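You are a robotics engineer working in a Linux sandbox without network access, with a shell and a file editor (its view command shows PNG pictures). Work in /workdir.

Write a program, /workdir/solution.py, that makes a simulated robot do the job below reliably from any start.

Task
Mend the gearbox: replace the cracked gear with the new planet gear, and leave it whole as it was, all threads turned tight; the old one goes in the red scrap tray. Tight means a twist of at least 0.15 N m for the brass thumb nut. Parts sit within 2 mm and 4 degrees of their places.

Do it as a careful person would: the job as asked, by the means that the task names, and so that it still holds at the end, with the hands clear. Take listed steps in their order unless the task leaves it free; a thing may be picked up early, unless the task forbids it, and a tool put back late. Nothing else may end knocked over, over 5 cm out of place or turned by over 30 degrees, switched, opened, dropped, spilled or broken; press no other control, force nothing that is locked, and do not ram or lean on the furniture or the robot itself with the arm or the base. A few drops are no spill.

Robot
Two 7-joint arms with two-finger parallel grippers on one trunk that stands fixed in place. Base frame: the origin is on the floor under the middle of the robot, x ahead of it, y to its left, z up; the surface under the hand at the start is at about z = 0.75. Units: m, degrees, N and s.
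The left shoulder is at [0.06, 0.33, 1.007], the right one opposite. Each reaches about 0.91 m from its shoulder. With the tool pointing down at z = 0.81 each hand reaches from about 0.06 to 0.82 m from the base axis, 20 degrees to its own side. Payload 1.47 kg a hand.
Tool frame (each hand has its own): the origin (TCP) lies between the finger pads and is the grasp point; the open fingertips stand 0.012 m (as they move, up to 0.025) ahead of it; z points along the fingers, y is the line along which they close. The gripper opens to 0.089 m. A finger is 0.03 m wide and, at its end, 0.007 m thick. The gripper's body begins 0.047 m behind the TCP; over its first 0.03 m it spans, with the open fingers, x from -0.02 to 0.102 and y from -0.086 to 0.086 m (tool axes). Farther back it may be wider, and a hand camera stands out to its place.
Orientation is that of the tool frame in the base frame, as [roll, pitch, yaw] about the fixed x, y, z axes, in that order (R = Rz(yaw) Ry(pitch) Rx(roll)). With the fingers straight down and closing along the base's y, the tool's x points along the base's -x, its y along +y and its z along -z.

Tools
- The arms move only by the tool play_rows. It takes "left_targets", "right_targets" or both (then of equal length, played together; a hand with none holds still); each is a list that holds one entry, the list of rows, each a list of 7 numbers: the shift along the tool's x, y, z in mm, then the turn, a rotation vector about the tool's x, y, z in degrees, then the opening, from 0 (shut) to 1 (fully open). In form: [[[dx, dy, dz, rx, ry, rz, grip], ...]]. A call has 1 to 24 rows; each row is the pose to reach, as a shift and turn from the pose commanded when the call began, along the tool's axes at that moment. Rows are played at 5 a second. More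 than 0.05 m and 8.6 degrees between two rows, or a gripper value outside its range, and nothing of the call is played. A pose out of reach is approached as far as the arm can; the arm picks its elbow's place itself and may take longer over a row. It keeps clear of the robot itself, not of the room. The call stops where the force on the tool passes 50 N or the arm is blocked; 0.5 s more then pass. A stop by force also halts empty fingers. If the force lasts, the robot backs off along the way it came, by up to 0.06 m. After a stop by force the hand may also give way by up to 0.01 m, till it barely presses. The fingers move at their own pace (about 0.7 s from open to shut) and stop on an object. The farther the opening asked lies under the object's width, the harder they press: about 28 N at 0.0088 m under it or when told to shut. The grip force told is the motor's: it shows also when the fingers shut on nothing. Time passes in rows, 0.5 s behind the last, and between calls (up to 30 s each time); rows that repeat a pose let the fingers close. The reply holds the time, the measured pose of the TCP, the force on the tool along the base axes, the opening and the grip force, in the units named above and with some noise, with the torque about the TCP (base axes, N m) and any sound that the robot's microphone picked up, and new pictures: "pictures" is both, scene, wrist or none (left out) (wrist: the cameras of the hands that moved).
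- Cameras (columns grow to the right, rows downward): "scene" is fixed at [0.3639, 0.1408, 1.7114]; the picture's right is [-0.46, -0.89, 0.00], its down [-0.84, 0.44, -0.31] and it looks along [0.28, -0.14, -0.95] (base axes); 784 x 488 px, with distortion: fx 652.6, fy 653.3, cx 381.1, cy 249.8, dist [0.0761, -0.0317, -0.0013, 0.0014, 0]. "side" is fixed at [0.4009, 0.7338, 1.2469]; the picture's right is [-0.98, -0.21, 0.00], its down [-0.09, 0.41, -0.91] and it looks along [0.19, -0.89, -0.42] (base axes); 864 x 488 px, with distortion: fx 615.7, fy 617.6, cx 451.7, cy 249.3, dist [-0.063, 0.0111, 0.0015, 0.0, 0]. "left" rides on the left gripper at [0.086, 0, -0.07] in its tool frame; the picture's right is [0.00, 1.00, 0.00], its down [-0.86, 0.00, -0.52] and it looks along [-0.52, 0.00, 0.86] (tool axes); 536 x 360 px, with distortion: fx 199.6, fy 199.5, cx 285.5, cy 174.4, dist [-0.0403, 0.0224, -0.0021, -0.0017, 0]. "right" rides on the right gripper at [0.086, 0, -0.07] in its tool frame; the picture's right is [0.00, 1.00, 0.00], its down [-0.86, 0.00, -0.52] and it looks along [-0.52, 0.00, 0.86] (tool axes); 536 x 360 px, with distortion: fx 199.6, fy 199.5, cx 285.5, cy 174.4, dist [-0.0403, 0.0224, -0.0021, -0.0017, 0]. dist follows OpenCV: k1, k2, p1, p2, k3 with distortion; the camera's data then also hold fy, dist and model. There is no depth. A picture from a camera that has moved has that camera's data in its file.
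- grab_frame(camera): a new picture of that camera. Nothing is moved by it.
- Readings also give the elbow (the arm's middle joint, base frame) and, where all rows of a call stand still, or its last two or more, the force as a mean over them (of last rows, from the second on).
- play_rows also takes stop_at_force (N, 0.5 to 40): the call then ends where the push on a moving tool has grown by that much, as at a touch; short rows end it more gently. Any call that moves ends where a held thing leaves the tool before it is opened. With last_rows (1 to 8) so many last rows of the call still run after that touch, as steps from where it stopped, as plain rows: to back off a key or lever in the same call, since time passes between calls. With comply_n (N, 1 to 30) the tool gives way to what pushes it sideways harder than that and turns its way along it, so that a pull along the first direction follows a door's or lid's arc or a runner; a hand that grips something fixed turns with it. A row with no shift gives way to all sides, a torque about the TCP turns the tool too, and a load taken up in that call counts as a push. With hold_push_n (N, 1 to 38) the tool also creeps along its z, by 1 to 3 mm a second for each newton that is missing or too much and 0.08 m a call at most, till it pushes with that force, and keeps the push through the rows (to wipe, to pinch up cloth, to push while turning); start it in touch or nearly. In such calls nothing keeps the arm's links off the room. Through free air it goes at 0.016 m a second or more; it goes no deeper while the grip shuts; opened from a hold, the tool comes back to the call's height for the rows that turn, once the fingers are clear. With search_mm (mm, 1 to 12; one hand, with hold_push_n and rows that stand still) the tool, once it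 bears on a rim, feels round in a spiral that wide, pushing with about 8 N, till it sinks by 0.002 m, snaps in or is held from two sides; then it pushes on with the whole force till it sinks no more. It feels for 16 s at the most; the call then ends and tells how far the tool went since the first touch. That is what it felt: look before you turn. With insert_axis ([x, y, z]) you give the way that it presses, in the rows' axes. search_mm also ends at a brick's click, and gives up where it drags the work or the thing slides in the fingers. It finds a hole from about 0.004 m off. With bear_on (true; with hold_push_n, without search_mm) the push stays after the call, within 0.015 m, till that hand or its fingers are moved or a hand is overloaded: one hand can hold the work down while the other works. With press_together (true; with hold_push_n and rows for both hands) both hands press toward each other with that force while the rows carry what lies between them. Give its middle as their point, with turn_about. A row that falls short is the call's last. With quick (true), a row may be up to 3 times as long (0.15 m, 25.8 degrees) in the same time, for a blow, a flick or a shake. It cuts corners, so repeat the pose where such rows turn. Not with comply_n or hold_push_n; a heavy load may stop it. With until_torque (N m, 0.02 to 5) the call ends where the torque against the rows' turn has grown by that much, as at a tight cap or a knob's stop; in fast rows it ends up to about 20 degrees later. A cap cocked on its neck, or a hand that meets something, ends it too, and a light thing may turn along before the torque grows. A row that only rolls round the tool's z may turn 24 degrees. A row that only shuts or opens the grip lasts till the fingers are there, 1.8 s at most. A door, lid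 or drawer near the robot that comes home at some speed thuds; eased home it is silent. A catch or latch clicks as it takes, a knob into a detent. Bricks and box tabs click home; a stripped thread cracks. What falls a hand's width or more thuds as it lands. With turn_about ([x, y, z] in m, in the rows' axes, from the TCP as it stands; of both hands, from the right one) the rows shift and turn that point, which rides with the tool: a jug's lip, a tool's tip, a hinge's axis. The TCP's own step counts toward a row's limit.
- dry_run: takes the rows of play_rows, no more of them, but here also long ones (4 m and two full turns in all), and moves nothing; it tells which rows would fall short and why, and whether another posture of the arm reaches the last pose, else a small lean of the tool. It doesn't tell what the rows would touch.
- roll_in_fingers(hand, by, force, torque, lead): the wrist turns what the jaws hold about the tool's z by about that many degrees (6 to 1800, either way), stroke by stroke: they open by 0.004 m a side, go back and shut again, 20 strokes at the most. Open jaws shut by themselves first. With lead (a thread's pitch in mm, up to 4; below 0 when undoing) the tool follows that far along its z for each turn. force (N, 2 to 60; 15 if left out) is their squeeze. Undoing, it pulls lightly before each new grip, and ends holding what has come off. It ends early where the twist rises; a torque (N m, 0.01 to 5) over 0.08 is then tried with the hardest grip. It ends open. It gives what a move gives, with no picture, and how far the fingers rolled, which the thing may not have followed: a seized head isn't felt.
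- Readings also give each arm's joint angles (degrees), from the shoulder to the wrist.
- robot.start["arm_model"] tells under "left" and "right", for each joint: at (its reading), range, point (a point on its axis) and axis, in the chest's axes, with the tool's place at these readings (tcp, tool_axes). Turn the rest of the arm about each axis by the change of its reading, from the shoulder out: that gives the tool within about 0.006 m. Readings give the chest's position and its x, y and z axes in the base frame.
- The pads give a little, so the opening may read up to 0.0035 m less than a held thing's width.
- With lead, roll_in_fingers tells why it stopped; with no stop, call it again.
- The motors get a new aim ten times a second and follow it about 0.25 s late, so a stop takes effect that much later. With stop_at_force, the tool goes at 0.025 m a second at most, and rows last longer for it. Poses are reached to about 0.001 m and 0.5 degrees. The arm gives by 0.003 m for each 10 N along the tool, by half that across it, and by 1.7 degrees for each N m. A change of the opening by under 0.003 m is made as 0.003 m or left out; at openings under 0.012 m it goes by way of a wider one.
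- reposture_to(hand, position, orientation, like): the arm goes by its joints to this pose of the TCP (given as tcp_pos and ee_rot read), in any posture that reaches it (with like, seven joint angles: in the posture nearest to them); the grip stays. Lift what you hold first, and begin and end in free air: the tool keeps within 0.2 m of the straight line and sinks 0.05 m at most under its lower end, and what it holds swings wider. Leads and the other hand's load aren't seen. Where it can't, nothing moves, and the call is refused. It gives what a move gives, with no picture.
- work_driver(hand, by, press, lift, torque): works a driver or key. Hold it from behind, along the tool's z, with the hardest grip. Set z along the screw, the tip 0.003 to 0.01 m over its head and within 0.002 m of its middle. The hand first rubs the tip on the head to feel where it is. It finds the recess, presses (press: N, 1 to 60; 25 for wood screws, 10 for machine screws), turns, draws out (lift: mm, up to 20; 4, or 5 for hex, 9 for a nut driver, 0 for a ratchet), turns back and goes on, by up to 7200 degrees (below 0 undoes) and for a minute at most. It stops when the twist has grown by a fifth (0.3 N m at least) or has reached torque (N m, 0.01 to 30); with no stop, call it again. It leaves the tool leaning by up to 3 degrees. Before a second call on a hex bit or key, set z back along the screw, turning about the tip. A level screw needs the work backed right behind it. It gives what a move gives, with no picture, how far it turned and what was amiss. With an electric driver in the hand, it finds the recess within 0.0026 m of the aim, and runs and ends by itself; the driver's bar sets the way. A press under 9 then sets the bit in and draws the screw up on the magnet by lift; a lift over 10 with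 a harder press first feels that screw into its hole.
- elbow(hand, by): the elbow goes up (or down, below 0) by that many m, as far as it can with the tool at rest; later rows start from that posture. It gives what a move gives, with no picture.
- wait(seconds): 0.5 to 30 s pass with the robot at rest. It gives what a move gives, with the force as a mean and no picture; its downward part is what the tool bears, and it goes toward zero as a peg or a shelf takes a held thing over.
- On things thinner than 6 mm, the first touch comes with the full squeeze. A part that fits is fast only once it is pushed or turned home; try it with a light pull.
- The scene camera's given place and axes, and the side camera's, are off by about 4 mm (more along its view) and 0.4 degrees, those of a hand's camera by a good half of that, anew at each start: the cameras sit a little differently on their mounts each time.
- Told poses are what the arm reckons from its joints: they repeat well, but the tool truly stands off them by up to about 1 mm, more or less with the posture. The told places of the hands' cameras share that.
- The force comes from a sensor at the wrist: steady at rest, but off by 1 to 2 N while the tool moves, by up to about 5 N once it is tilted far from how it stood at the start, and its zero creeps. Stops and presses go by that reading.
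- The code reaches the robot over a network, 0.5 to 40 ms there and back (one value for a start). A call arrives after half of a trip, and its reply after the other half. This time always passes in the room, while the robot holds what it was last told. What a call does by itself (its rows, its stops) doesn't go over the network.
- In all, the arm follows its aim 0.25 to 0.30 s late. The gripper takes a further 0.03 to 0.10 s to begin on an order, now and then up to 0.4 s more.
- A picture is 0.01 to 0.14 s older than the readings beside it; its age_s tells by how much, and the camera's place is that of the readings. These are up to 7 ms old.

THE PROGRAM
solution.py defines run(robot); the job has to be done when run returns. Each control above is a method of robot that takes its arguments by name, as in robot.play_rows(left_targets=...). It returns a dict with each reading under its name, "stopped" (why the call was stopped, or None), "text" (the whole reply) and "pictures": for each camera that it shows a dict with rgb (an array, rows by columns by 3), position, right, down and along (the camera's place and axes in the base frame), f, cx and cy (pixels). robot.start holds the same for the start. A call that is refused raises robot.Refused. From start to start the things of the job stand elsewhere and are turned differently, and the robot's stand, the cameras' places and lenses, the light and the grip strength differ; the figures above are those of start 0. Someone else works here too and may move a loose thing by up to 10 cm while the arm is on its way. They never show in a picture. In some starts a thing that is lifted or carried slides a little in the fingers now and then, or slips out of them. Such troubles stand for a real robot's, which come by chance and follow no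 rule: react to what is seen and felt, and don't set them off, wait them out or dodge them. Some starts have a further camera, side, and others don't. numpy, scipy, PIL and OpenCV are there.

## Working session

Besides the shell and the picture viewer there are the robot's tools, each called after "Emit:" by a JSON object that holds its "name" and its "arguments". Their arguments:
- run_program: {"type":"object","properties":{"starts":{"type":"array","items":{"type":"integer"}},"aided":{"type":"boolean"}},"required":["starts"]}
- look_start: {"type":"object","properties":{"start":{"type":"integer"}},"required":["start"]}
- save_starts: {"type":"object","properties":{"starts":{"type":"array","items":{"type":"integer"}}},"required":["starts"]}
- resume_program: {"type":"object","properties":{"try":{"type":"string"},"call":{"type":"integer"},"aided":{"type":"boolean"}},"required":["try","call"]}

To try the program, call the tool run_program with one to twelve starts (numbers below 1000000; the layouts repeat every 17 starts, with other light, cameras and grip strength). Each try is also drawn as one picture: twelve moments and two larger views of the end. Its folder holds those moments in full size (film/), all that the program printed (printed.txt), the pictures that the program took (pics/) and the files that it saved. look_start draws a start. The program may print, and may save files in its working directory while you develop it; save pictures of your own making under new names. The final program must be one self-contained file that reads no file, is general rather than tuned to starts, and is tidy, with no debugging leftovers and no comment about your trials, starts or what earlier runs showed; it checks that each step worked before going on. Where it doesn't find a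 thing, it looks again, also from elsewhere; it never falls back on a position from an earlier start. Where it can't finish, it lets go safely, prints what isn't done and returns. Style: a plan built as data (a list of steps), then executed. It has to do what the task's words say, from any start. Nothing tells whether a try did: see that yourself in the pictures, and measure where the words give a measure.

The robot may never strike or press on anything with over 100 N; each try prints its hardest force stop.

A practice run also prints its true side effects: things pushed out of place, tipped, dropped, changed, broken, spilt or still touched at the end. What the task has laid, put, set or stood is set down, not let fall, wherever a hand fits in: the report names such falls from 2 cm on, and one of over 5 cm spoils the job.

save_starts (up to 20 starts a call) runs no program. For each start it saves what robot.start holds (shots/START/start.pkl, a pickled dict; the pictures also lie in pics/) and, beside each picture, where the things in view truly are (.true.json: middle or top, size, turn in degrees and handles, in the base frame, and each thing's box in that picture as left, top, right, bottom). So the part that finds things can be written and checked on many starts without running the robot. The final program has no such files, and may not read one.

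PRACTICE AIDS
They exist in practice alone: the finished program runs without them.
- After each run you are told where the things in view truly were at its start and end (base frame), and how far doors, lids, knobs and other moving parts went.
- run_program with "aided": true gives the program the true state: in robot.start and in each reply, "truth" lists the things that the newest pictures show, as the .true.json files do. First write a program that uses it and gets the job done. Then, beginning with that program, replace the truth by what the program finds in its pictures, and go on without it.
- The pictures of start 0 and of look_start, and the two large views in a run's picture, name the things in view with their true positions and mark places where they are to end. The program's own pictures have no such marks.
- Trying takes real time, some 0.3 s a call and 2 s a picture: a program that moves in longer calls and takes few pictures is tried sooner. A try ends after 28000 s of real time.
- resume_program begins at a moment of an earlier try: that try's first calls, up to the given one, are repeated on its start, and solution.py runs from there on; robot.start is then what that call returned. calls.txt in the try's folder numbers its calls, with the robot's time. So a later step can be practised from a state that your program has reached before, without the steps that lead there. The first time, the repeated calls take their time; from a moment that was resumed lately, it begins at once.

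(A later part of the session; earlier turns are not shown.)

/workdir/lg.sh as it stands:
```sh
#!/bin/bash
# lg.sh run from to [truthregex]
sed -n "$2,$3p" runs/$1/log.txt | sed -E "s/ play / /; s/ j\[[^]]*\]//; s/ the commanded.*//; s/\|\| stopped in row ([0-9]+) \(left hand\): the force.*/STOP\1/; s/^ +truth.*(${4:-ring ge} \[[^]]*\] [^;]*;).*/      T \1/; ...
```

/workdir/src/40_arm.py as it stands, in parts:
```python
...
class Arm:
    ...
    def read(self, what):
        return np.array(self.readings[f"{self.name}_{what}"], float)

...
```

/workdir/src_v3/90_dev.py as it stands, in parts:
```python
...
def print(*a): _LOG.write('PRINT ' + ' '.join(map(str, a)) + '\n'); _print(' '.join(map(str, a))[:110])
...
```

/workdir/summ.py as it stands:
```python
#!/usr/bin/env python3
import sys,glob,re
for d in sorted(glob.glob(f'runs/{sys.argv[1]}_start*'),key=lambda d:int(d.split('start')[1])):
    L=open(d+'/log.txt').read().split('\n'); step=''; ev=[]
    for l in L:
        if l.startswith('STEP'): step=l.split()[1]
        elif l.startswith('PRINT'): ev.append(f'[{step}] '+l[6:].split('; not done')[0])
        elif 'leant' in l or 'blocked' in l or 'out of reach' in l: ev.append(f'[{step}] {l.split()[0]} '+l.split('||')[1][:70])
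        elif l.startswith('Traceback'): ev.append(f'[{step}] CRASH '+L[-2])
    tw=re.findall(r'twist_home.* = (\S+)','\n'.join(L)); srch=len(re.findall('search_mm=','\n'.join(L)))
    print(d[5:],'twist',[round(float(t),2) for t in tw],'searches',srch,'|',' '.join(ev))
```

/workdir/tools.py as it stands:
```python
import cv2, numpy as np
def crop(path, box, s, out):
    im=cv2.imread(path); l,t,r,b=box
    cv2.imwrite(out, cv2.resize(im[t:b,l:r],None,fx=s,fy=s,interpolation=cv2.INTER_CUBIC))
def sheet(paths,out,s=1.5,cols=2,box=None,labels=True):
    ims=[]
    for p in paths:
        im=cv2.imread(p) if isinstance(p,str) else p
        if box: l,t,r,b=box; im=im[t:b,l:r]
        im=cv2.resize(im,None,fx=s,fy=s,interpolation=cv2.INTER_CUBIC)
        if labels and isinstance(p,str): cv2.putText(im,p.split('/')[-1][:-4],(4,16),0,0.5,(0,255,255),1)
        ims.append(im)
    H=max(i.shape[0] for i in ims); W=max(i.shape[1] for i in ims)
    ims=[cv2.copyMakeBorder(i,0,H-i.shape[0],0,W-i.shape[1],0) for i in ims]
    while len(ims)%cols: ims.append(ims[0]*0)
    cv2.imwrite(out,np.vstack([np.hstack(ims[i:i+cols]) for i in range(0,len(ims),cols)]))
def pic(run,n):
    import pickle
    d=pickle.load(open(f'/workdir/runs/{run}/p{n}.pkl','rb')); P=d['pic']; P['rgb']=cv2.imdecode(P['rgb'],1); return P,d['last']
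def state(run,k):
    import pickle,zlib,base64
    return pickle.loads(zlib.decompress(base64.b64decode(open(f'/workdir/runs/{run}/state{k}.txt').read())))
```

Emit:
{"name": "run_program", "arguments": {"starts": [30,33,38,36,37,39,40,42,43,44,45,46], "aided": true}}

```text
start 30: the program ran to its end; ended at 1018 s after 568 calls; force stops 0; side effects: none; picture: runs/024_start30/film.png
truly, at the start (base frame, m): sun gear middle [0.586, -0.02, 0.811], turned -90.0 degrees; planet gear middle [0.616, -0.02, 0.811], turned 10.0 degrees; planet gear middle [0.426, -0.091, 0.76], turned 101.0 degrees; planet gear middle [0.571, -0.046, 0.811], turned -110.0 degrees; ring gear middle [0.586, -0.02, 0.811], turned -90.0 degrees; gearbox cover middle [0.586, -0.02, 0.826], turned -90.0 degrees; brass thumb nut middle [0.616, -0.02, 0.837], turned -90.0 degrees; brass thumb nut middle [0.571, 0.006, 0.837], turned -90.0 degrees; brass thumb nut middle [0.571, -0.046, 0.837], turned -90.0 degrees; cracked gear middle [0.571, 0.006, 0.811], turned 130.0 degrees; scrap top [0.543, 0.101, 0.756], turned -17.0 degrees; red scrap tray middle [0.543, 0.101, 0.763], turned -17.0 degrees; nozzle case middle [0.471, 0.315, 0.773], turned -90.0 degrees; glue stick middle [0.561, 0.315, 0.793], turned -90.0 degrees; grease pot middle [0.471, 0.395, 0.771], turned -90.0 degrees; cleaner bottle middle [0.561, 0.395, 0.8], turned -90.0 degrees
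truly, at the end (base frame, m): sun gear middle [0.586, -0.02, 0.811], turned -89.0 degrees; planet gear middle [0.616, -0.02, 0.811], turned 12.0 degrees; planet gear middle [0.571, 0.006, 0.811], turned 108.0 degrees; planet gear middle [0.571, -0.045, 0.811], turned -113.0 degrees; ring gear middle [0.585, -0.019, 0.811], turned -90.0 degrees; gearbox cover middle [0.586, -0.02, 0.826], turned -90.0 degrees; brass thumb nut middle [0.616, -0.02, 0.837], turned 9.0 degrees; brass thumb nut middle [0.571, 0.006, 0.837], turned -34.0 degrees; brass thumb nut middle [0.571, -0.046, 0.837], turned 136.0 degrees; cracked gear middle [0.545, 0.101, 0.766], turned -99.0 degrees; scrap top [0.543, 0.101, 0.756], turned -17.0 degrees; nozzle case middle [0.471, 0.315, 0.773], turned -90.0 degrees; glue stick middle [0.561, 0.315, 0.793], turned -90.0 degrees; grease pot middle [0.471, 0.395, 0.771], turned -90.0 degrees; cleaner bottle middle [0.561, 0.395, 0.8], turned -90.0 degrees
trying again: the third nut slipped out of the fingers
trying again: the third nut slipped out of the fingers
the gearbox is mended
t=1018 calls=568 right elbow min -0.4442

start 33: the program ran to its end; ended at 782 s after 457 calls; force stops 0; side effects: none; picture: runs/024_start33/film.png
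truly, at the start (base frame, m): sun gear middle [0.586, 0.08, 0.811], turned -90.0 degrees; planet gear middle [0.616, 0.08, 0.811], turned 10.0 degrees; planet gear middle [0.534, -0.052, 0.762], turned -134.0 degrees; planet gear middle [0.571, 0.054, 0.811], turned -110.0 degrees; ring gear middle [0.586, 0.08, 0.811], turned -90.0 degrees; gearbox cover middle [0.586, 0.08, 0.826], turned -90.0 degrees; brass thumb nut middle [0.616, 0.08, 0.837], turned -90.0 degrees; brass thumb nut middle [0.571, 0.106, 0.837], turned -90.0 degrees; brass thumb nut middle [0.571, 0.054, 0.837], turned -90.0 degrees; cracked gear middle [0.571, 0.106, 0.811], turned 130.0 degrees; scrap top [0.636, -0.097, 0.756], turned -8.0 degrees; red scrap tray middle [0.636, -0.097, 0.763], turned -8.0 degrees; nozzle case middle [0.471, 0.415, 0.773], turned -90.0 degrees; glue stick middle [0.561, 0.415, 0.793], turned -90.0 degrees; grease pot middle [0.471, 0.495, 0.771], turned -90.0 degrees; cleaner bottle middle [0.561, 0.495, 0.8], turned -90.0 degrees
truly, at the end (base frame, m): sun gear middle [0.586, 0.08, 0.811], turned -90.0 degrees; planet gear middle [0.616, 0.08, 0.811], turned 10.0 degrees; planet gear middle [0.571, 0.106, 0.811], turned -111.0 degrees; planet gear middle [0.571, 0.054, 0.811], turned -110.0 degrees; ring gear middle [0.586, 0.08, 0.811], turned -90.0 degrees; gearbox cover middle [0.586, 0.08, 0.826], turned -90.0 degrees; brass thumb nut middle [0.616, 0.08, 0.837], turned -19.0 degrees; brass thumb nut middle [0.571, 0.106, 0.837], turned -40.0 degrees; brass thumb nut middle [0.571, 0.054, 0.837], turned -26.0 degrees; cracked gear middle [0.636, -0.101, 0.766], turned -90.0 degrees; scrap top [0.636, -0.097, 0.756], turned -8.0 degrees; glue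 stick middle [0.561, 0.415, 0.793], turned -90.0 degrees; cleaner bottle middle [0.561, 0.495, 0.8], turned -90.0 degrees
the gearbox is mended
t=782 calls=457 right elbow min -0.3369

start 38: the program ran to its end; ended at 1469 s after 771 calls; force stops 0; side effects: none; picture: runs/024_start38/film.png
truly, at the start (base frame, m): sun gear middle [0.636, -0.02, 0.811], turned -90.0 degrees; planet gear middle [0.666, -0.02, 0.811], turned 10.0 degrees; planet gear middle [0.585, -0.099, 0.762], turned 173.0 degrees; planet gear middle [0.621, -0.046, 0.811], turned -110.0 degrees; ring gear middle [0.636, -0.02, 0.811], turned -90.0 degrees; gearbox cover middle [0.636, -0.02, 0.826], turned -90.0 degrees; brass thumb nut middle [0.666, -0.02, 0.837], turned -90.0 degrees; brass thumb nut middle [0.621, 0.006, 0.837], turned -90.0 degrees; brass thumb nut middle [0.621, -0.046, 0.837], turned -90.0 degrees; cracked gear middle [0.621, 0.006, 0.811], turned 130.0 degrees; scrap top [0.766, -0.19, 0.756], turned -90.0 degrees; nozzle case middle [0.521, 0.315, 0.773], turned -90.0 degrees; glue stick middle [0.611, 0.315, 0.793], turned -90.0 degrees; grease pot middle [0.521, 0.395, 0.771], turned -90.0 degrees; cleaner bottle middle [0.611, 0.395, 0.8], turned -90.0 degrees
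truly, at the end (base frame, m): sun gear middle [0.636, -0.02, 0.811], turned -87.0 degrees; planet gear middle [0.666, -0.02, 0.811], turned 10.0 degrees; planet gear middle [0.621, 0.006, 0.811], turned -172.0 degrees; planet gear middle [0.621, -0.046, 0.811], turned -111.0 degrees; ring gear middle [0.636, -0.02, 0.811], turned -90.0 degrees; gearbox cover middle [0.636, -0.02, 0.826], turned -90.0 degrees; brass thumb nut middle [0.666, -0.02, 0.837], turned -67.0 degrees; brass thumb nut middle [0.621, 0.006, 0.837], turned -22.0 degrees; brass thumb nut middle [0.621, -0.046, 0.837], turned -69.0 degrees; cracked gear middle [0.765, -0.187, 0.766], turned 92.0 degrees; scrap top [0.766, -0.19, 0.756], turned -90.0 degrees; nozzle case middle [0.521, 0.315, 0.773], turned -90.0 degrees; grease pot middle [0.521, 0.395, 0.771], turned -90.0 degrees; glue stick middle [0.611, 0.315, 0.793], turned -90.0 degrees; cleaner bottle middle [0.611, 0.395, 0.8], turned -90.0 degrees
trying again: the third nut slipped out of the fingers
trying again: the third nut slipped out of the fingers
trying again: the cover slipped out of the fingers
trying again: the third nut slipped out of the fingers
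trying again: the third nut slipped out of the fingers
the gearbox is mended
t=1469 calls=771 right elbow min -0.4731

start 36: the program ran to its end; ended at 788 s after 468 calls; force stops 0; side effects: none; picture: runs/024_start36/film.png
truly, at the start (base frame, m): sun gear middle [0.586, 0.08, 0.811], turned -90.0 degrees; planet gear middle [0.616, 0.08, 0.811], turned 10.0 degrees; planet gear middle [0.574, -0.021, 0.762], turned 116.0 degrees; planet gear middle [0.571, 0.054, 0.811], turned -110.0 degrees; ring gear middle [0.586, 0.08, 0.811], turned -90.0 degrees; gearbox cover middle [0.586, 0.08, 0.826], turned -90.0 degrees; brass thumb nut middle [0.616, 0.08, 0.837], turned -90.0 degrees; brass thumb nut middle [0.571, 0.106, 0.837], turned -90.0 degrees; brass thumb nut middle [0.571, 0.054, 0.837], turned -90.0 degrees; cracked gear middle [0.571, 0.106, 0.811], turned 130.0 degrees; scrap top [0.716, -0.09, 0.756], turned -90.0 degrees; nozzle case middle [0.471, 0.415, 0.773], turned -90.0 degrees; glue stick middle [0.561, 0.415, 0.793], turned -90.0 degrees; red scrap tray middle [0.716, -0.09, 0.763], turned -90.0 degrees; grease pot middle [0.471, 0.495, 0.771], turned -90.0 degrees; cleaner bottle middle [0.561, 0.495, 0.8], turned -90.0 degrees
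truly, at the end (base frame, m): sun gear middle [0.586, 0.08, 0.811], turned -90.0 degrees; planet gear middle [0.616, 0.08, 0.811], turned 10.0 degrees; planet gear middle [0.571, 0.106, 0.811], turned 170.0 degrees; planet gear middle [0.571, 0.054, 0.811], turned -110.0 degrees; ring gear middle [0.586, 0.08, 0.811], turned -90.0 degrees; gearbox cover middle [0.586, 0.08, 0.826], turned -90.0 degrees; brass thumb nut middle [0.616, 0.08, 0.837], turned -15.0 degrees; brass thumb nut middle [0.571, 0.106, 0.837], turned -37.0 degrees; brass thumb nut middle [0.571, 0.054, 0.837], turned -27.0 degrees; cracked gear middle [0.713, -0.089, 0.766], turned 100.0 degrees; scrap top [0.716, -0.09, 0.756], turned -90.0 degrees; nozzle case middle [0.471, 0.415, 0.773], turned -90.0 degrees; glue stick middle [0.561, 0.415, 0.793], turned -90.0 degrees; grease pot middle [0.471, 0.495, 0.771], turned -90.0 degrees; cleaner bottle middle [0.561, 0.495, 0.8], turned -90.0 degrees
the gearbox is mended
t=788 calls=468 right elbow min -0.369

start 37: the program ran to its end; ended at 1306 s after 708 calls; force stops 0; side effects: none; picture: runs/024_start37/film.png
truly, at the start (base frame, m): sun gear middle [0.586, 0.08, 0.811], turned -90.0 degrees; planet gear middle [0.616, 0.08, 0.811], turned 10.0 degrees; planet gear middle [0.619, 0.171, 0.762], turned -43.0 degrees; planet gear middle [0.571, 0.054, 0.811], turned -110.0 degrees; ring gear middle [0.586, 0.08, 0.811], turned -90.0 degrees; gearbox cover middle [0.586, 0.08, 0.826], turned -90.0 degrees; brass thumb nut middle [0.616, 0.08, 0.837], turned -90.0 degrees; brass thumb nut middle [0.571, 0.106, 0.837], turned -90.0 degrees; brass thumb nut middle [0.571, 0.054, 0.837], turned -90.0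 degrees; cracked gear middle [0.571, 0.106, 0.811], turned 130.0 degrees; scrap top [0.56, -0.076, 0.756], turned 144.0 degrees; red scrap tray middle [0.56, -0.076, 0.763], turned 144.0 degrees; nozzle case middle [0.471, 0.415, 0.773], turned -90.0 degrees; glue stick middle [0.561, 0.415, 0.793], turned -90.0 degrees; grease pot middle [0.471, 0.495, 0.771], turned -90.0 degrees; cleaner bottle middle [0.561, 0.495, 0.8], turned -90.0 degrees
truly, at the end (base frame, m): sun gear middle [0.586, 0.08, 0.811], turned -90.0 degrees; planet gear middle [0.616, 0.08, 0.811], turned 10.0 degrees; planet gear middle [0.571, 0.106, 0.811], turned -149.0 degrees; planet gear middle [0.571, 0.054, 0.811], turned -110.0 degrees; ring gear middle [0.586, 0.08, 0.811], turned -90.0 degrees; gearbox cover middle [0.586, 0.08, 0.826], turned -90.0 degrees; brass thumb nut middle [0.616, 0.08, 0.837], turned -25.0 degrees; brass thumb nut middle [0.571, 0.106, 0.837], turned 33.0 degrees; brass thumb nut middle [0.571, 0.054, 0.837], turned 48.0 degrees; cracked gear middle [0.56, -0.078, 0.766], turned 85.0 degrees; scrap top [0.56, -0.076, 0.756], turned 144.0 degrees; nozzle case middle [0.471, 0.415, 0.773], turned -90.0 degrees; glue stick middle [0.561, 0.415, 0.793], turned -90.0 degrees; grease pot middle [0.471, 0.495, 0.771], turned -90.0 degrees; cleaner bottle middle [0.561, 0.495, 0.8], turned -90.0 degrees
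trying again: the third nut slipped out of the fingers
trying again: the third nut slipped out of the fingers
trying again: the first nut slipped out of the fingers
trying again: the second nut slipped out of the fingers
trying again: the fingers did not get hold of the second nut
the gearbox is mended
t=1306 calls=708 right elbow min -0.34

start 39: the program ran to its end; ended at 789 s after 448 calls; force stops 0; side effects: none; picture: runs/024_start39/film.png
truly, at the start (base frame, m): sun gear middle [0.586, 0.08, 0.811], turned -90.0 degrees; planet gear middle [0.616, 0.08, 0.811], turned 10.0 degrees; planet gear middle [0.674, 0.017, 0.762], turned -97.0 degrees; planet gear middle [0.571, 0.054, 0.811], turned -110.0 degrees; ring gear middle [0.586, 0.08, 0.811], turned -90.0 degrees; gearbox cover middle [0.586, 0.08, 0.826], turned -90.0 degrees; brass thumb nut middle [0.616, 0.08, 0.837], turned -90.0 degrees; brass thumb nut middle [0.571, 0.106, 0.837], turned -90.0 degrees; brass thumb nut middle [0.571, 0.054, 0.837], turned -90.0 degrees; cracked gear middle [0.571, 0.106, 0.811], turned 130.0 degrees; scrap top [0.633, -0.088, 0.756], turned -41.0 degrees; red scrap tray middle [0.633, -0.088, 0.763], turned -41.0 degrees; nozzle case middle [0.471, 0.415, 0.773], turned -90.0 degrees; glue stick middle [0.561, 0.415, 0.793], turned -90.0 degrees; grease pot middle [0.471, 0.495, 0.771], turned -90.0 degrees; cleaner bottle middle [0.561, 0.495, 0.8], turned -90.0 degrees
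truly, at the end (base frame, m): sun gear middle [0.586, 0.08, 0.811], turned -90.0 degrees; planet gear middle [0.616, 0.08, 0.811], turned 10.0 degrees; planet gear middle [0.571, 0.106, 0.811], turned -90.0 degrees; planet gear middle [0.571, 0.054, 0.811], turned -110.0 degrees; ring gear middle [0.586, 0.08, 0.811], turned -90.0 degrees; gearbox cover middle [0.586, 0.08, 0.826], turned -90.0 degrees; brass thumb nut middle [0.616, 0.08, 0.837], turned -28.0 degrees; brass thumb nut middle [0.571, 0.106, 0.837], turned -39.0 degrees; brass thumb nut middle [0.571, 0.054, 0.837], turned -27.0 degrees; cracked gear middle [0.633, -0.091, 0.766], turned 80.0 degrees; scrap top [0.633, -0.088, 0.756], turned -41.0 degrees; glue stick middle [0.561, 0.415, 0.793], turned -90.0 degrees
the gearbox is mended
t=789 calls=448 right elbow min -0.361

start 40: the program ran to its end; ended at 873 s after 508 calls; force stops 0; side effects: none; picture: runs/024_start40/film.png
truly, at the start (base frame, m): sun gear middle [0.586, 0.08, 0.811], turned -90.0 degrees; planet gear middle [0.616, 0.08, 0.811], turned 10.0 degrees; planet gear middle [0.551, -0.126, 0.762], turned 149.0 degrees; planet gear middle [0.571, 0.054, 0.811], turned -110.0 degrees; ring gear middle [0.586, 0.08, 0.811], turned -90.0 degrees; gearbox cover middle [0.586, 0.08, 0.826], turned -90.0 degrees; brass thumb nut middle [0.616, 0.08, 0.837], turned -90.0 degrees; brass thumb nut middle [0.571, 0.106, 0.837], turned -90.0 degrees; brass thumb nut middle [0.571, 0.054, 0.837], turned -90.0 degrees; cracked gear middle [0.571, 0.106, 0.811], turned 130.0 degrees; scrap top [0.69, 0.083, 0.756], turned 80.0 degrees; nozzle case middle [0.471, 0.415, 0.773], turned -90.0 degrees; glue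 stick middle [0.561, 0.415, 0.793], turned -90.0 degrees; red scrap tray middle [0.69, 0.083, 0.763], turned 80.0 degrees; grease pot middle [0.471, 0.495, 0.771], turned -90.0 degrees
truly, at the end (base frame, m): sun gear middle [0.586, 0.08, 0.811], turned -91.0 degrees; planet gear middle [0.616, 0.08, 0.811], turned 10.0 degrees; planet gear middle [0.571, 0.106, 0.811], turned 171.0 degrees; planet gear middle [0.571, 0.054, 0.811], turned -110.0 degrees; ring gear middle [0.586, 0.08, 0.811], turned -90.0 degrees; gearbox cover middle [0.586, 0.08, 0.826], turned -90.0 degrees; brass thumb nut middle [0.616, 0.08, 0.837], turned -16.0 degrees; brass thumb nut middle [0.571, 0.106, 0.837], turned -42.0 degrees; brass thumb nut middle [0.571, 0.054, 0.837], turned -28.0 degrees; cracked gear middle [0.691, 0.083, 0.766], turned 36.0 degrees; scrap top [0.69, 0.083, 0.756], turned 80.0 degrees; glue stick middle [0.561, 0.415, 0.793], turned -90.0 degrees; cleaner bottle middle [0.561, 0.495, 0.8], turned -90.0 degrees
trying again: the fingers did not get hold of the second nut
trying again: the second nut is hard to get at
the gearbox is mended
t=873 calls=508 right elbow min -0.368

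start 42: the program ran to its end; ended at 608 s after 317 calls; force stops 0; side effects: gb planet old was dropped, not set down; picture: runs/024_start42/film.png
truly, at the start (base frame, m): sun gear middle [0.586, 0.08, 0.811], turned -90.0 degrees; planet gear middle [0.616, 0.08, 0.811], turned 10.0 degrees; planet gear middle [0.596, -0.028, 0.762], turned -158.0 degrees; planet gear middle [0.571, 0.054, 0.811], turned -110.0 degrees; ring gear middle [0.586, 0.08, 0.811], turned -90.0 degrees; gearbox cover middle [0.586, 0.08, 0.826], turned -90.0 degrees; brass thumb nut middle [0.616, 0.08, 0.837], turned -90.0 degrees; brass thumb nut middle [0.571, 0.106, 0.837], turned -90.0 degrees; brass thumb nut middle [0.571, 0.054, 0.837], turned -90.0 degrees; cracked gear middle [0.571, 0.106, 0.811], turned 130.0 degrees; scrap top [0.716, -0.09, 0.756], turned -90.0 degrees; nozzle case middle [0.471, 0.415, 0.773], turned -90.0 degrees; glue stick middle [0.561, 0.415, 0.793], turned -90.0 degrees; grease pot middle [0.471, 0.495, 0.771], turned -90.0 degrees; cleaner bottle middle [0.561, 0.495, 0.8], turned -90.0 degrees
truly, at the end (base frame, m): sun gear middle [0.586, 0.08, 0.811], turned -90.0 degrees; planet gear middle [0.616, 0.08, 0.811], turned 10.0 degrees; planet gear middle [0.596, -0.028, 0.762], turned -158.0 degrees; planet gear middle [0.571, 0.054, 0.811], turned -110.0 degrees; ring gear middle [0.586, 0.08, 0.811], turned -90.0 degrees; gearbox cover middle [0.526, 0.23, 0.756], turned -80.0 degrees; brass thumb nut middle [0.627, 0.21, 0.759], turned -85.0 degrees; brass thumb nut middle [0.486, 0.14, 0.759], turned -82.0 degrees; brass thumb nut middle [0.502, 0.012, 0.759], turned -104.0 degrees; cracked gear middle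 [0.534, 0.048, 0.762], turned 52.0 degrees; scrap top [0.716, -0.09, 0.756], turned -90.0 degrees; nozzle case middle [0.471, 0.415, 0.773], turned -90.0 degrees; glue stick middle [0.561, 0.415, 0.793], turned -90.0 degrees; grease pot middle [0.471, 0.495, 0.771], turned -90.0 degrees; cleaner bottle middle [0.561, 0.495, 0.8], turned -90.0 degrees
trying again: the third nut slipped out of the fingers
trying again: the cracked gear slipped out of the fingers
stopped: the cracked gear is nowhere to be seen; not done: put the cracked gear in the tray, fit the new gear,
t=608 calls=317 right elbow min -0.372

start 43: the program ran to its end; ended at 769 s after 447 calls; force stops 0; side effects: none; picture: runs/024_start43/film.png
truly, at the start (base frame, m): sun gear middle [0.586, 0.08, 0.811], turned -90.0 degrees; planet gear middle [0.616, 0.08, 0.811], turned 10.0 degrees; planet gear middle [0.581, 0.179, 0.762], turned -20.0 degrees; planet gear middle [0.571, 0.054, 0.811], turned -110.0 degrees; ring gear middle [0.586, 0.08, 0.811], turned -90.0 degrees; gearbox cover middle [0.586, 0.08, 0.826], turned -90.0 degrees; brass thumb nut middle [0.616, 0.08, 0.837], turned -90.0 degrees; brass thumb nut middle [0.571, 0.106, 0.837], turned -90.0 degrees; brass thumb nut middle [0.571, 0.054, 0.837], turned -90.0 degrees; cracked gear middle [0.571, 0.106, 0.811], turned 130.0 degrees; scrap top [0.506, -0.053, 0.756], turned 55.0 degrees; red scrap tray middle [0.506, -0.053, 0.763], turned 55.0 degrees; nozzle case middle [0.471, 0.415, 0.773], turned -90.0 degrees
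truly, at the end (base frame, m): sun gear middle [0.586, 0.08, 0.811], turned -90.0 degrees; planet gear middle [0.616, 0.08, 0.811], turned 11.0 degrees; planet gear middle [0.571, 0.106, 0.811], turned -170.0 degrees; planet gear middle [0.571, 0.054, 0.811], turned -110.0 degrees; ring gear middle [0.585, 0.08, 0.811], turned -90.0 degrees; gearbox cover middle [0.586, 0.08, 0.826], turned -90.0 degrees; brass thumb nut middle [0.616, 0.08, 0.837], turned -10.0 degrees; brass thumb nut middle [0.571, 0.106, 0.837], turned -34.0 degrees; brass thumb nut middle [0.571, 0.054, 0.837], turned -45.0 degrees; cracked gear middle [0.506, -0.057, 0.766], turned 135.0 degrees; scrap top [0.506, -0.053, 0.756], turned 55.0 degrees; nozzle case middle [0.471, 0.415, 0.773], turned -90.0 degrees; glue stick middle [0.561, 0.415, 0.793], turned -90.0 degrees; grease pot middle [0.471, 0.495, 0.771], turned -90.0 degrees; cleaner bottle middle [0.561, 0.495, 0.8], turned -90.0 degrees
the gearbox is mended
t=769 calls=447 right elbow min -0.3591

start 44: the program ran to its end; ended at 732 s after 447 calls; force stops 0; side effects: none; picture: runs/024_start44/film.png
truly, at the start (base frame, m): sun gear middle [0.586, 0.03, 0.811], turned -90.0 degrees; planet gear middle [0.616, 0.03, 0.811], turned 10.0 degrees; planet gear middle [0.516, -0.05, 0.762], turned 154.0 degrees; planet gear middle [0.571, 0.004, 0.811], turned -110.0 degrees; ring gear middle [0.586, 0.03, 0.811], turned -90.0 degrees; gearbox cover middle [0.586, 0.03, 0.826], turned -90.0 degrees; brass thumb nut middle [0.616, 0.03, 0.837], turned -90.0 degrees; brass thumb nut middle [0.571, 0.056, 0.837], turned -90.0 degrees; brass thumb nut middle [0.571, 0.004, 0.837], turned -90.0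 degrees; cracked gear middle [0.571, 0.056, 0.811], turned 130.0 degrees; scrap top [0.695, 0.026, 0.756], turned 145.0 degrees; nozzle case middle [0.471, 0.365, 0.773], turned -90.0 degrees; glue stick middle [0.561, 0.365, 0.793], turned -90.0 degrees; red scrap tray middle [0.695, 0.026, 0.763], turned 145.0 degrees; grease pot middle [0.471, 0.445, 0.771], turned -90.0 degrees
truly, at the end (base frame, m): sun gear middle [0.586, 0.03, 0.811], turned -90.0 degrees; planet gear middle [0.616, 0.03, 0.811], turned 10.0 degrees; planet gear middle [0.571, 0.056, 0.811], turned -150.0 degrees; planet gear middle [0.571, 0.004, 0.811], turned -110.0 degrees; ring gear middle [0.586, 0.03, 0.811], turned -90.0 degrees; gearbox cover middle [0.586, 0.03, 0.826], turned -90.0 degrees; brass thumb nut middle [0.616, 0.03, 0.837], turned -12.0 degrees; brass thumb nut middle [0.571, 0.056, 0.837], turned -32.0 degrees; brass thumb nut middle [0.571, 0.004, 0.837], turned -28.0 degrees; cracked gear middle [0.694, 0.023, 0.766], turned 40.0 degrees; scrap top [0.695, 0.026, 0.756], turned 145.0 degrees; nozzle case middle [0.471, 0.365, 0.773], turned -90.0 degrees; glue stick middle [0.561, 0.365, 0.793], turned -90.0 degrees; grease pot middle [0.471, 0.445, 0.771], turned -90.0 degrees; cleaner bottle middle [0.561, 0.445, 0.8], turned -90.0 degrees
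the gearbox is mended
t=732 calls=447 right elbow min -0.3531

start 45: the program ran to its end; ended at 795 s after 473 calls; force stops 0; side effects: none; picture: runs/024_start45/film.png
truly, at the start (base frame, m): sun gear middle [0.586, 0.08, 0.811], turned -90.0 degrees; planet gear middle [0.616, 0.08, 0.811], turned 10.0 degrees; planet gear middle [0.652, 0.148, 0.762], turned -86.0 degrees; planet gear middle [0.571, 0.054, 0.811], turned -110.0 degrees; ring gear middle [0.586, 0.08, 0.811], turned -90.0 degrees; gearbox cover middle [0.586, 0.08, 0.826], turned -90.0 degrees; brass thumb nut middle [0.616, 0.08, 0.837], turned -90.0 degrees; brass thumb nut middle [0.571, 0.106, 0.837], turned -90.0 degrees; brass thumb nut middle [0.571, 0.054, 0.837], turned -90.0 degrees; cracked gear middle [0.571, 0.106, 0.811], turned 130.0 degrees; scrap top [0.716, -0.09, 0.756], turned -90.0 degrees; nozzle case middle [0.471, 0.415, 0.773], turned -90.0 degrees; glue stick middle [0.561, 0.415, 0.793], turned -90.0 degrees; grease pot middle [0.471, 0.495, 0.771], turned -90.0 degrees; cleaner bottle middle [0.561, 0.495, 0.8], turned -90.0 degrees; red scrap tray middle [0.716, -0.09, 0.763], turned -90.0 degrees
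truly, at the end (base frame, m): sun gear middle [0.586, 0.08, 0.811], turned -91.0 degrees; planet gear middle [0.616, 0.08, 0.811], turned 10.0 degrees; planet gear middle [0.571, 0.106, 0.811], turned 170.0 degrees; planet gear middle [0.571, 0.054, 0.811], turned -110.0 degrees; ring gear middle [0.586, 0.08, 0.811], turned -90.0 degrees; gearbox cover middle [0.586, 0.08, 0.826], turned -90.0 degrees; brass thumb nut middle [0.616, 0.08, 0.837], turned -8.0 degrees; brass thumb nut middle [0.571, 0.106, 0.837], turned -35.0 degrees; brass thumb nut middle [0.571, 0.054, 0.837], turned -23.0 degrees; cracked gear middle [0.713, -0.091, 0.766], turned 100.0 degrees; scrap top [0.716, -0.09, 0.756], turned -90.0 degrees; nozzle case middle [0.471, 0.415, 0.773], turned -90.0 degrees; glue stick middle [0.561, 0.415, 0.793], turned -90.0 degrees; grease pot middle [0.471, 0.495, 0.771], turned -90.0 degrees; cleaner bottle middle [0.561, 0.495, 0.8], turned -90.0 degrees
the gearbox is mended
t=795 calls=473 right elbow min -0.37

start 46: the program ran to its end; ended at 914 s after 518 calls; force stops 0; side effects: none; picture: runs/024_start46/film.png
truly, at the start (base frame, m): sun gear middle [0.636, 0.03, 0.811], turned -90.0 degrees; planet gear middle [0.666, 0.03, 0.811], turned 10.0 degrees; planet gear middle [0.728, 0.054, 0.762], turned 176.0 degrees; planet gear middle [0.621, 0.004, 0.811], turned -110.0 degrees; ring gear middle [0.636, 0.03, 0.811], turned -90.0 degrees; gearbox cover middle [0.636, 0.03, 0.826], turned -90.0 degrees; brass thumb nut middle [0.666, 0.03, 0.837], turned -90.0 degrees; brass thumb nut middle [0.621, 0.056, 0.837], turned -90.0 degrees; brass thumb nut middle [0.621, 0.004, 0.837], turned -90.0 degrees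; cracked gear middle [0.621, 0.056, 0.811], turned 130.0 degrees; scrap top [0.679, -0.125, 0.756], turned -153.0 degrees; nozzle case middle [0.521, 0.365, 0.773], turned -90.0 degrees; red scrap tray middle [0.679, -0.125, 0.763], turned -153.0 degrees; glue stick middle [0.611, 0.365, 0.793], turned -90.0 degrees; grease pot middle [0.521, 0.445, 0.771], turned -90.0 degrees; cleaner bottle middle [0.611, 0.445, 0.8], turned -90.0 degrees
truly, at the end (base frame, m): sun gear middle [0.636, 0.03, 0.811], turned -90.0 degrees; planet gear middle [0.666, 0.03, 0.811], turned 10.0 degrees; planet gear middle [0.621, 0.056, 0.811], turned -90.0 degrees; planet gear middle [0.621, 0.004, 0.811], turned -110.0 degrees; ring gear middle [0.636, 0.03, 0.811], turned -90.0 degrees; gearbox cover middle [0.636, 0.03, 0.826], turned -90.0 degrees; brass thumb nut middle [0.666, 0.03, 0.837], turned -10.0 degrees; brass thumb nut middle [0.621, 0.056, 0.837], turned -28.0 degrees; brass thumb nut middle [0.621, 0.004, 0.837], turned -26.0 degrees; cracked gear middle [0.671, -0.124, 0.766], turned 30.0 degrees; scrap top [0.679, -0.125, 0.756], turned -153.0 degrees; nozzle case middle [0.521, 0.365, 0.773], turned -90.0 degrees; glue stick middle [0.611, 0.365, 0.793], turned -90.0 degrees; grease pot middle [0.521, 0.445, 0.771], turned -90.0 degrees; cleaner bottle middle [0.611, 0.445, 0.8], turned -90.0 degrees
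trying again: something was in the way of the right hand
the gearbox is mended
t=914 calls=518 right elbow min -0.354
```

```bash
cd /workdir; ./summ.py 024 | cut -c1-150; n=$(grep -n "cracked gear slipped" runs/024_start42/log.txt | head -1 | cut -d: -f1); sed -n "$n,\$p" runs/024_start42/log.txt | grep "survey\|fit_pose" | cut -c1-170 | sed 's/(pic[^)]*),\[/[/'; ./lg.sh 024_start42 $((n-6)) $n cracked
```

```text
024_start30 twist [0.24, 0.23, 0.25] searches 2 | [14] trying again: the third nut slipped out of the fingers [14] trying again: the third nut slipped
024_start33 twist [0.22, 0.23, 0.2] searches 0 | [16] the gearbox is mended
024_start36 twist [0.2, 0.22, 0.26] searches 1 | [16] the gearbox is mended
024_start37 twist [0.21, 0.27, 0.24] searches 0 | [6] trying again: the third nut slipped out of the fingers [6] trying again: the third nut slipped o
024_start38 twist [0.22, 0.25, 0.24] searches 0 | [6] trying again: the third nut slipped out of the fingers [6] trying again: the third nut slipped o
024_start39 twist [0.23, 0.22, 0.23] searches 1 | [16] the gearbox is mended
024_start40 twist [0.2, 0.23, 0.25] searches 1 | [13] trying again: the fingers did not get hold of the second nut [13] trying again: the second nut i
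024_start42 twist [] searches 0 | [6] trying again: the third nut slipped out of the fingers [9] trying again: the cracked gear slipped out of the fin
024_start43 twist [0.21, 0.23, 0.19] searches 2 | [16] the gearbox is mended
024_start44 twist [0.18, 0.21, 0.21] searches 1 | [16] the gearbox is mended
024_start45 twist [0.26, 0.25, 0.24] searches 0 | [16] the gearbox is mended
024_start46 twist [0.18, 0.19, 0.19] searches 1 | [9] trying again: something was in the way of the right hand [16] the gearbox is mended
  survey(,[588.7  19.8 842.1]) = (pic254,pic257,pic260,pic264) [0.2s]
  fit_pose(,cracked gear,[526.7  45.8 759.9]) = (0.2903,[530.4  48.4 753.9],axis[ 0.2  -0.03  0.98]) [4.5s]
  fit_pose(,cracked gear,[486.7 137.8 775.9]) = (0.07663,[488.4 128.1 774.4],axis[-0.44 -0.8   0.4 ]) [4.0s]
  fit_pose(,cracked gear,[524.1  41.8 791.9]) = (0.2473,[533.3  49.1 770.3],axis[-0.02 -0.04 -1.  ]) [4.5s]
  fit_pose(,cracked gear,[568.1  49.8 831.9]) = (-0.03814,[565.8 108.2 811.1],axis[-0.83  0.49 -0.27]) [5.2s]
  survey(,[466.1  79.8 751.9]) = (pic266,pic269,pic273,pic277) [0.2s]
  fit_pose(,cracked gear,[528.1  45.8 759.9]) = (0.2451,[531.1  49.1 753.3],axis[ 0.13 -0.11  0.99]) [4.5s]
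  fit_pose(,cracked gear,[500.1   9.8 775.9]) = (-0.0609,[522.  -36.5 768.9],axis[ 0.94 -0.08  0.33]) [4.5s]
  fit_pose(,cracked gear,[620.1 209.8 767.9]) = (0,[646.3 232.2 768.5],axis[0.13 0.92 0.37]) [4.3s]
  fit_pose(,cracked gear,[604.1 149.8 855.9]) = (0.004012,[631.6 185.5 788.1],axis[ 0.08  0.99 -0.14]) [4.3s]
  survey(,[586.1 229.8 751.9]) = (pic279,pic282,pic285,pic289) [0.2s]
  fit_pose(,cracked gear,[628.1 207.8 775.9]) = (0,[567.2 239.8 769. ],axis[-0.71  0.64  0.3 ]) [4.2s]
  fit_pose(,cracked gear,[524.1  43.8 767.9]) = (0.06953,[532.9  47.5 771.7],axis[ 0.27  0.17 -0.95]) [4.3s]
  fit_pose(,cracked gear,[516.1  69.8 799.9]) = (0.02151,[527.3  58.  767.2],axis[-0.05 -0.86  0.5 ]) [4.3s]
  fit_pose(,cracked gear,[464.1 347.8 759.9]) = (-0.05655,[465.  329.4 771.8],axis[ 0.86  0.2  -0.46]) [4.4s]
  survey(,[636.1 -70.2 751.9]) = (pic291,pic294,pic298,pic302) [0.2s]
  fit_pose(,cracked gear,[502.1  11.8 767.9]) = (0.1127,[522.8  39.2 769.9],axis[0.55 0.83 0.03]) [4.9s]
  fit_pose(,cracked gear,[526.1  51.8 759.9]) = (0.1901,[524.7  46.7 758.3],axis[ 0.42 -0.    0.91]) [4.4s]
  fit_pose(,cracked gear,[ 850.1 -116.2  775.9]) = (0.06862,[ 866.4 -118.7  771.3],axis[-0.04 -0.98 -0.19]) [4.4s]
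  fit_pose(,cracked gear,[ 870.1 -132.2  759.9]) = (0.08941,[ 875.6 -122.5  771.4],axis[ 0.02 -0.98 -0.19]) [4.9s]
  survey(,[336.1  79.8 751.9]) = (pic304,pic307,pic310,pic314) [0.2s]
  fit_pose(,cracked gear,[524.1  45.8 759.9]) = (0.0925,[518.3  47.1 760.7],axis[0.49 0.22 0.84]) [4.8s]
  fit_pose(,cracked gear,[486.1 137.8 767.9]) = (-0.01464,[530.3 158.  769.5],axis[ 0.02 -0.98  0.2 ]) [4.9s]
  fit_pose(,cracked gear,[506.1  65.8 775.9]) = (0.08563,[519.2  46.6 760.8],axis[0.51 0.19 0.84]) [4.6s]
  fit_pose(,cracked gear,[502.1  29.8 775.9]) = (0.09483,[518.4  47.6 760.6],axis[0.49 0.21 0.85]) [4.2s]
 #245 t415 r n12 [0.1,0,11.1,0,0,0,0.4] -> [422.6,157.9,780.4] [180.0,0.1,-159.2] F[0.1,-0.3,-0.1] T0.02 w39.4 stop_at_force=2.5
 #246 t416 r n1 [0,0,-7.9,0,0,0,0.4] -> [422.7,158.8,788.7] [179.9,0.1,-159.2] F[0,-0.3,-0.3] T0.02 w39.4 
 #247 t417 r n1 [0,0,0,0,0,0,0] -> [422.6,158.8,788.7] [179.9,0.1,-159.7] F[0,-0.2,-0.1] T0.02 w18.0 
 take(,cracked gear,(0.04487,right,[422.5 157.8 751.9],20.63,0)) = None
 #248 t419 r n4 [-0.4,0.7,-91.6,0,-0.1,0.3,0] -> [423.0,158.8,879.6] [179.9,0.1,-159.7] F[0.2,-0.2,0] T0.02 w18.0 
 #249 t421 r n13 [-189.8,-335.7,0.2,0,0.1,30.3,0] -> [586.1,20.5,878.9] [179.9,0.1,-176.5] F[-0.2,0.1,0.1] T0.02 w0.0  || stopped in row 8 (right hand): the held thing left the tool;
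PRINT trying again: the cracked gear slipped out of the fingers
```

```bash
cd /workdir; python3 - <<'E'
from tools import *
ims=[pic('024_start42',n)[0]['rgb'][:,:,::-1].copy() for n in (254,257,260,264,266,269)]
sheet([i[20:290,100:470] for i in ims],'v/a.png',s=1.5,cols=3)
E
```

```text
(no output)
```

View /workdir/v/a.png

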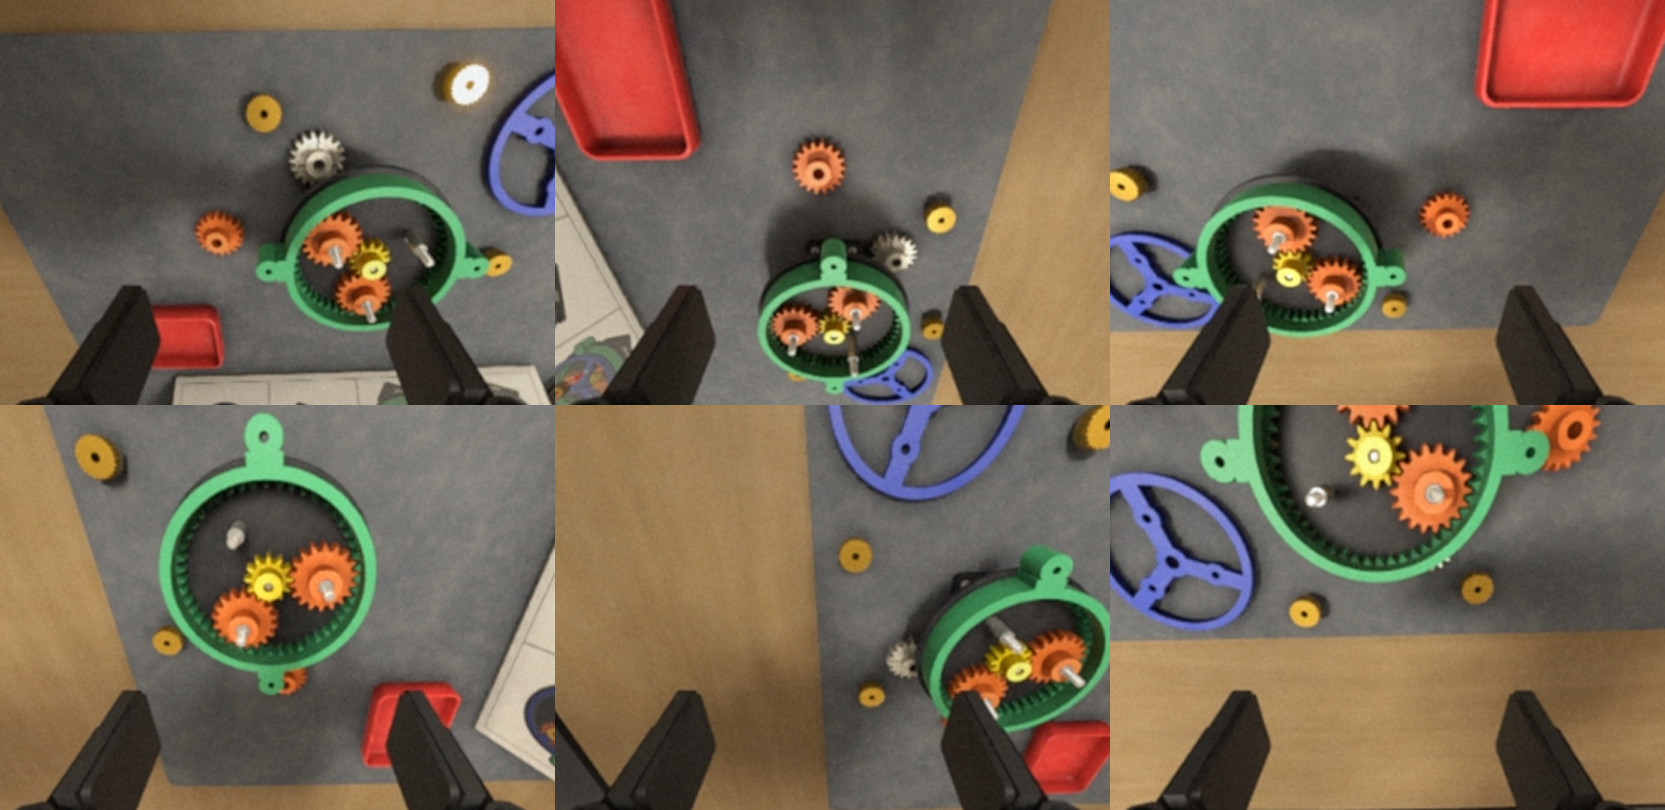

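```bash
cd /workdir; sed -n "457,556p" runs/021_start33/log.txt | grep "survey\|fit_pose\|PRINT\|pinch" | cut -c1-170 | sed 's/(pic[^)]*),\[/[/'; cat > t_scores.py <<'E'
import re,glob,numpy as np
rows=[]
for d in sorted(glob.glob('runs/0[12][0-9]_start*')):
    if d[5:8]<'017': continue
    try: L=open(d+'/log.txt').read().split('\n')
    except: continue
    truth={}; seen=[]
    for l in L:
        if l.startswith('STEP') or 'set_down' in l or 'slipped' in l or l.startswith('INJ'): seen=[]
        if l.startswith('      truth'):
            seen+=[(t[:7],np.array(eval(t[t.index('['):t.index(']')+1]))) for t in l[12:].split('; ') if '[' in t]
        m=re.search(r'fit_pose\(,([^,]*),\(([^)]*)\).*= \(([-\d.e]+),\[([^\]]*)\],axis\[([^\]]*)\]',l)
        if m and seen:
            name=m.group(1); key={'cover':'gearbox','cracked gear':'cracked','new gear':'planet '}.get(name,'brass t')
            p=np.array(m.group(4).split(),float)+np.array(m.group(5).split(),float)*{'gearbox':4,'brass t':7.5}.get(key,10)
            dist=min([np.linalg.norm(q-p) for k,q in seen if k==key],default=999)
            rows.append((key,float(m.group(3)),dist,d[5:]))
for key in sorted({r[0] for r in rows}):
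    good=sorted(r[1] for r in rows if r[0]==key and r[2]<12); bad=sorted([(round(r[1],2),round(r[2]),r[3]) for r in rows if r[0]==key and r[2]>35])[::-1]
    print(key,len(good),np.round(good[:10],2),'bad',len(bad),bad[:9])
E
python3 t_scores.py
```

```text
  survey(,[439.1  62.3 768.8]) = (pic336,pic339,pic342,pic346) [0.2s]
  fit_pose(,second nut,[433.1  92.3 759.9]) = (1.223,[430.7  91.4 765.9],axis[ 0.09  0.01 -1.  ]) [2.4s]
  fit_pose(,second nut,[ 445.1 -123.7  759.9]) = (0.01147,[ 446.3 -115.4  754.4],axis[-0.53 -0.47  0.7 ]) [2.3s]
  fit_pose(,second nut,[445.1 -43.7 759.9]) = (-0.1819,[455.4 -46.6 761.8],axis[-0.95  0.31 -0.04]) [2.2s]
  fit_pose(,second nut,[445.1 -95.7 759.9]) = (0.0003857,[ 444.1 -113.4  754. ],axis[-0.18 -0.66  0.73]) [2.0s]
  survey(,[431.4  91.4 758.4]) = (pic348,pic351,pic355,pic359) [0.2s]
  fit_pose(,second nut,[431.4  91.4 758.4]) = (1.216,[431.3  91.8 765.5],axis[ 0.01 -0.06 -1.  ]) [3.7s]
  best_pinch(,second nut) = (113.7,left,[434.8  99.3 766.7],247.4,-60,0.03809) [0.2s]
PRINT trying again: the fingers did not get hold of the second nut
  survey(,[431.3  91.8 765.5]) = (pic376,pic379,pic382,pic386) [0.2s]
  fit_pose(,second nut,[437.3  -6.2 759.9]) = (1.343,[439.7  -4.3 766.3],axis[-0.01 -0.13 -0.99]) [2.4s]
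  fit_pose(,second nut,[437.3   9.8 767.9]) = (1.251,[439.3  -4.7 766.2],axis[ 0.07 -0.1  -0.99]) [2.3s]
  fit_pose(,second nut,[445.3 -66.2 759.9]) = (0.0002838,[ 436.8 -104.8  760.9],axis[0.99 0.13 0.07]) [2.4s]
  fit_pose(,second nut,[453.3  -2.2 767.9]) = (1.274,[439.9  -4.8 766. ],axis[-0.03 -0.08 -1.  ]) [2.7s]
  survey(,[439.6  -5.3 758.9]) = (pic388,pic391,pic395,pic399) [0.2s]
  fit_pose(,second nut,[439.6  -5.3 758.9]) = (1.286,[440.   -5.7 765.3],axis[ 0.03 -0.02 -1.  ]) [3.5s]
  best_pinch(,second nut) = (123.5,left,[431.4   3.1 761.7],135,35,0.03793) [0.4s]
brass t 423 [0.04 0.12 0.13 0.15 0.2  0.22 0.22 0.22 0.22 0.23] bad 209 [(1.34, 98, '021_start33'), (1.29, 98, '021_start33'), (1.27, 98, '021_start33'), (1.25, 98, '021_start33'), (0.24, 124, '017_start10'), (0.12, 120, '017_start10'), (0.1, 71, '019_start16'), (0.1, 39, '019_start16'), (0.09, 275, '018_start6')]
cracked 123 [0.07 0.09 0.11 0.19 0.19 0.25 0.25 0.26 0.29 0.33] bad 118 [(0.36, 176, '018_start6'), (0.35, 175, '018_start6'), (0.35, 37, '018_start6'), (0.26, 187, '017_start16'), (0.24, 223, '019_start16'), (0.23, 209, '017_start16'), (0.2, 212, '019_start16'), (0.16, 166, '018_start16'), (0.15, 233, '018_start7')]
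gearbox 62 [0.88 1.07 1.17 1.19 1.31 1.32 1.34 1.35 1.35 1.37] bad 90 [(0.2, 42, '017_start2'), (0.16, 55, '024_start38'), (0.15, 48, '024_start38'), (0.15, 43, '017_start2'), (0.12, 35, '017_start10'), (0.07, 49, '018_start10'), (0.07, 44, '018_start6'), (0.06, 52, '017_start10'), (-0.0, 223, '017_start2')]
planet  72 [0.1  0.19 0.25 0.36 0.46 0.54 0.55 0.57 0.57 0.58] bad 31 [(0.15, 236, '017_start9'), (0.15, 222, '018_start14'), (0.13, 221, '018_start14'), (0.09, 244, '019_start0'), (0.03, 62, '017_start2'), (-0.0, 163, '019_start1'), (-0.0, 110, '019_start0'), (-0.01, 122, '019_start5'), (-0.03, 157, '019_start0')]
```

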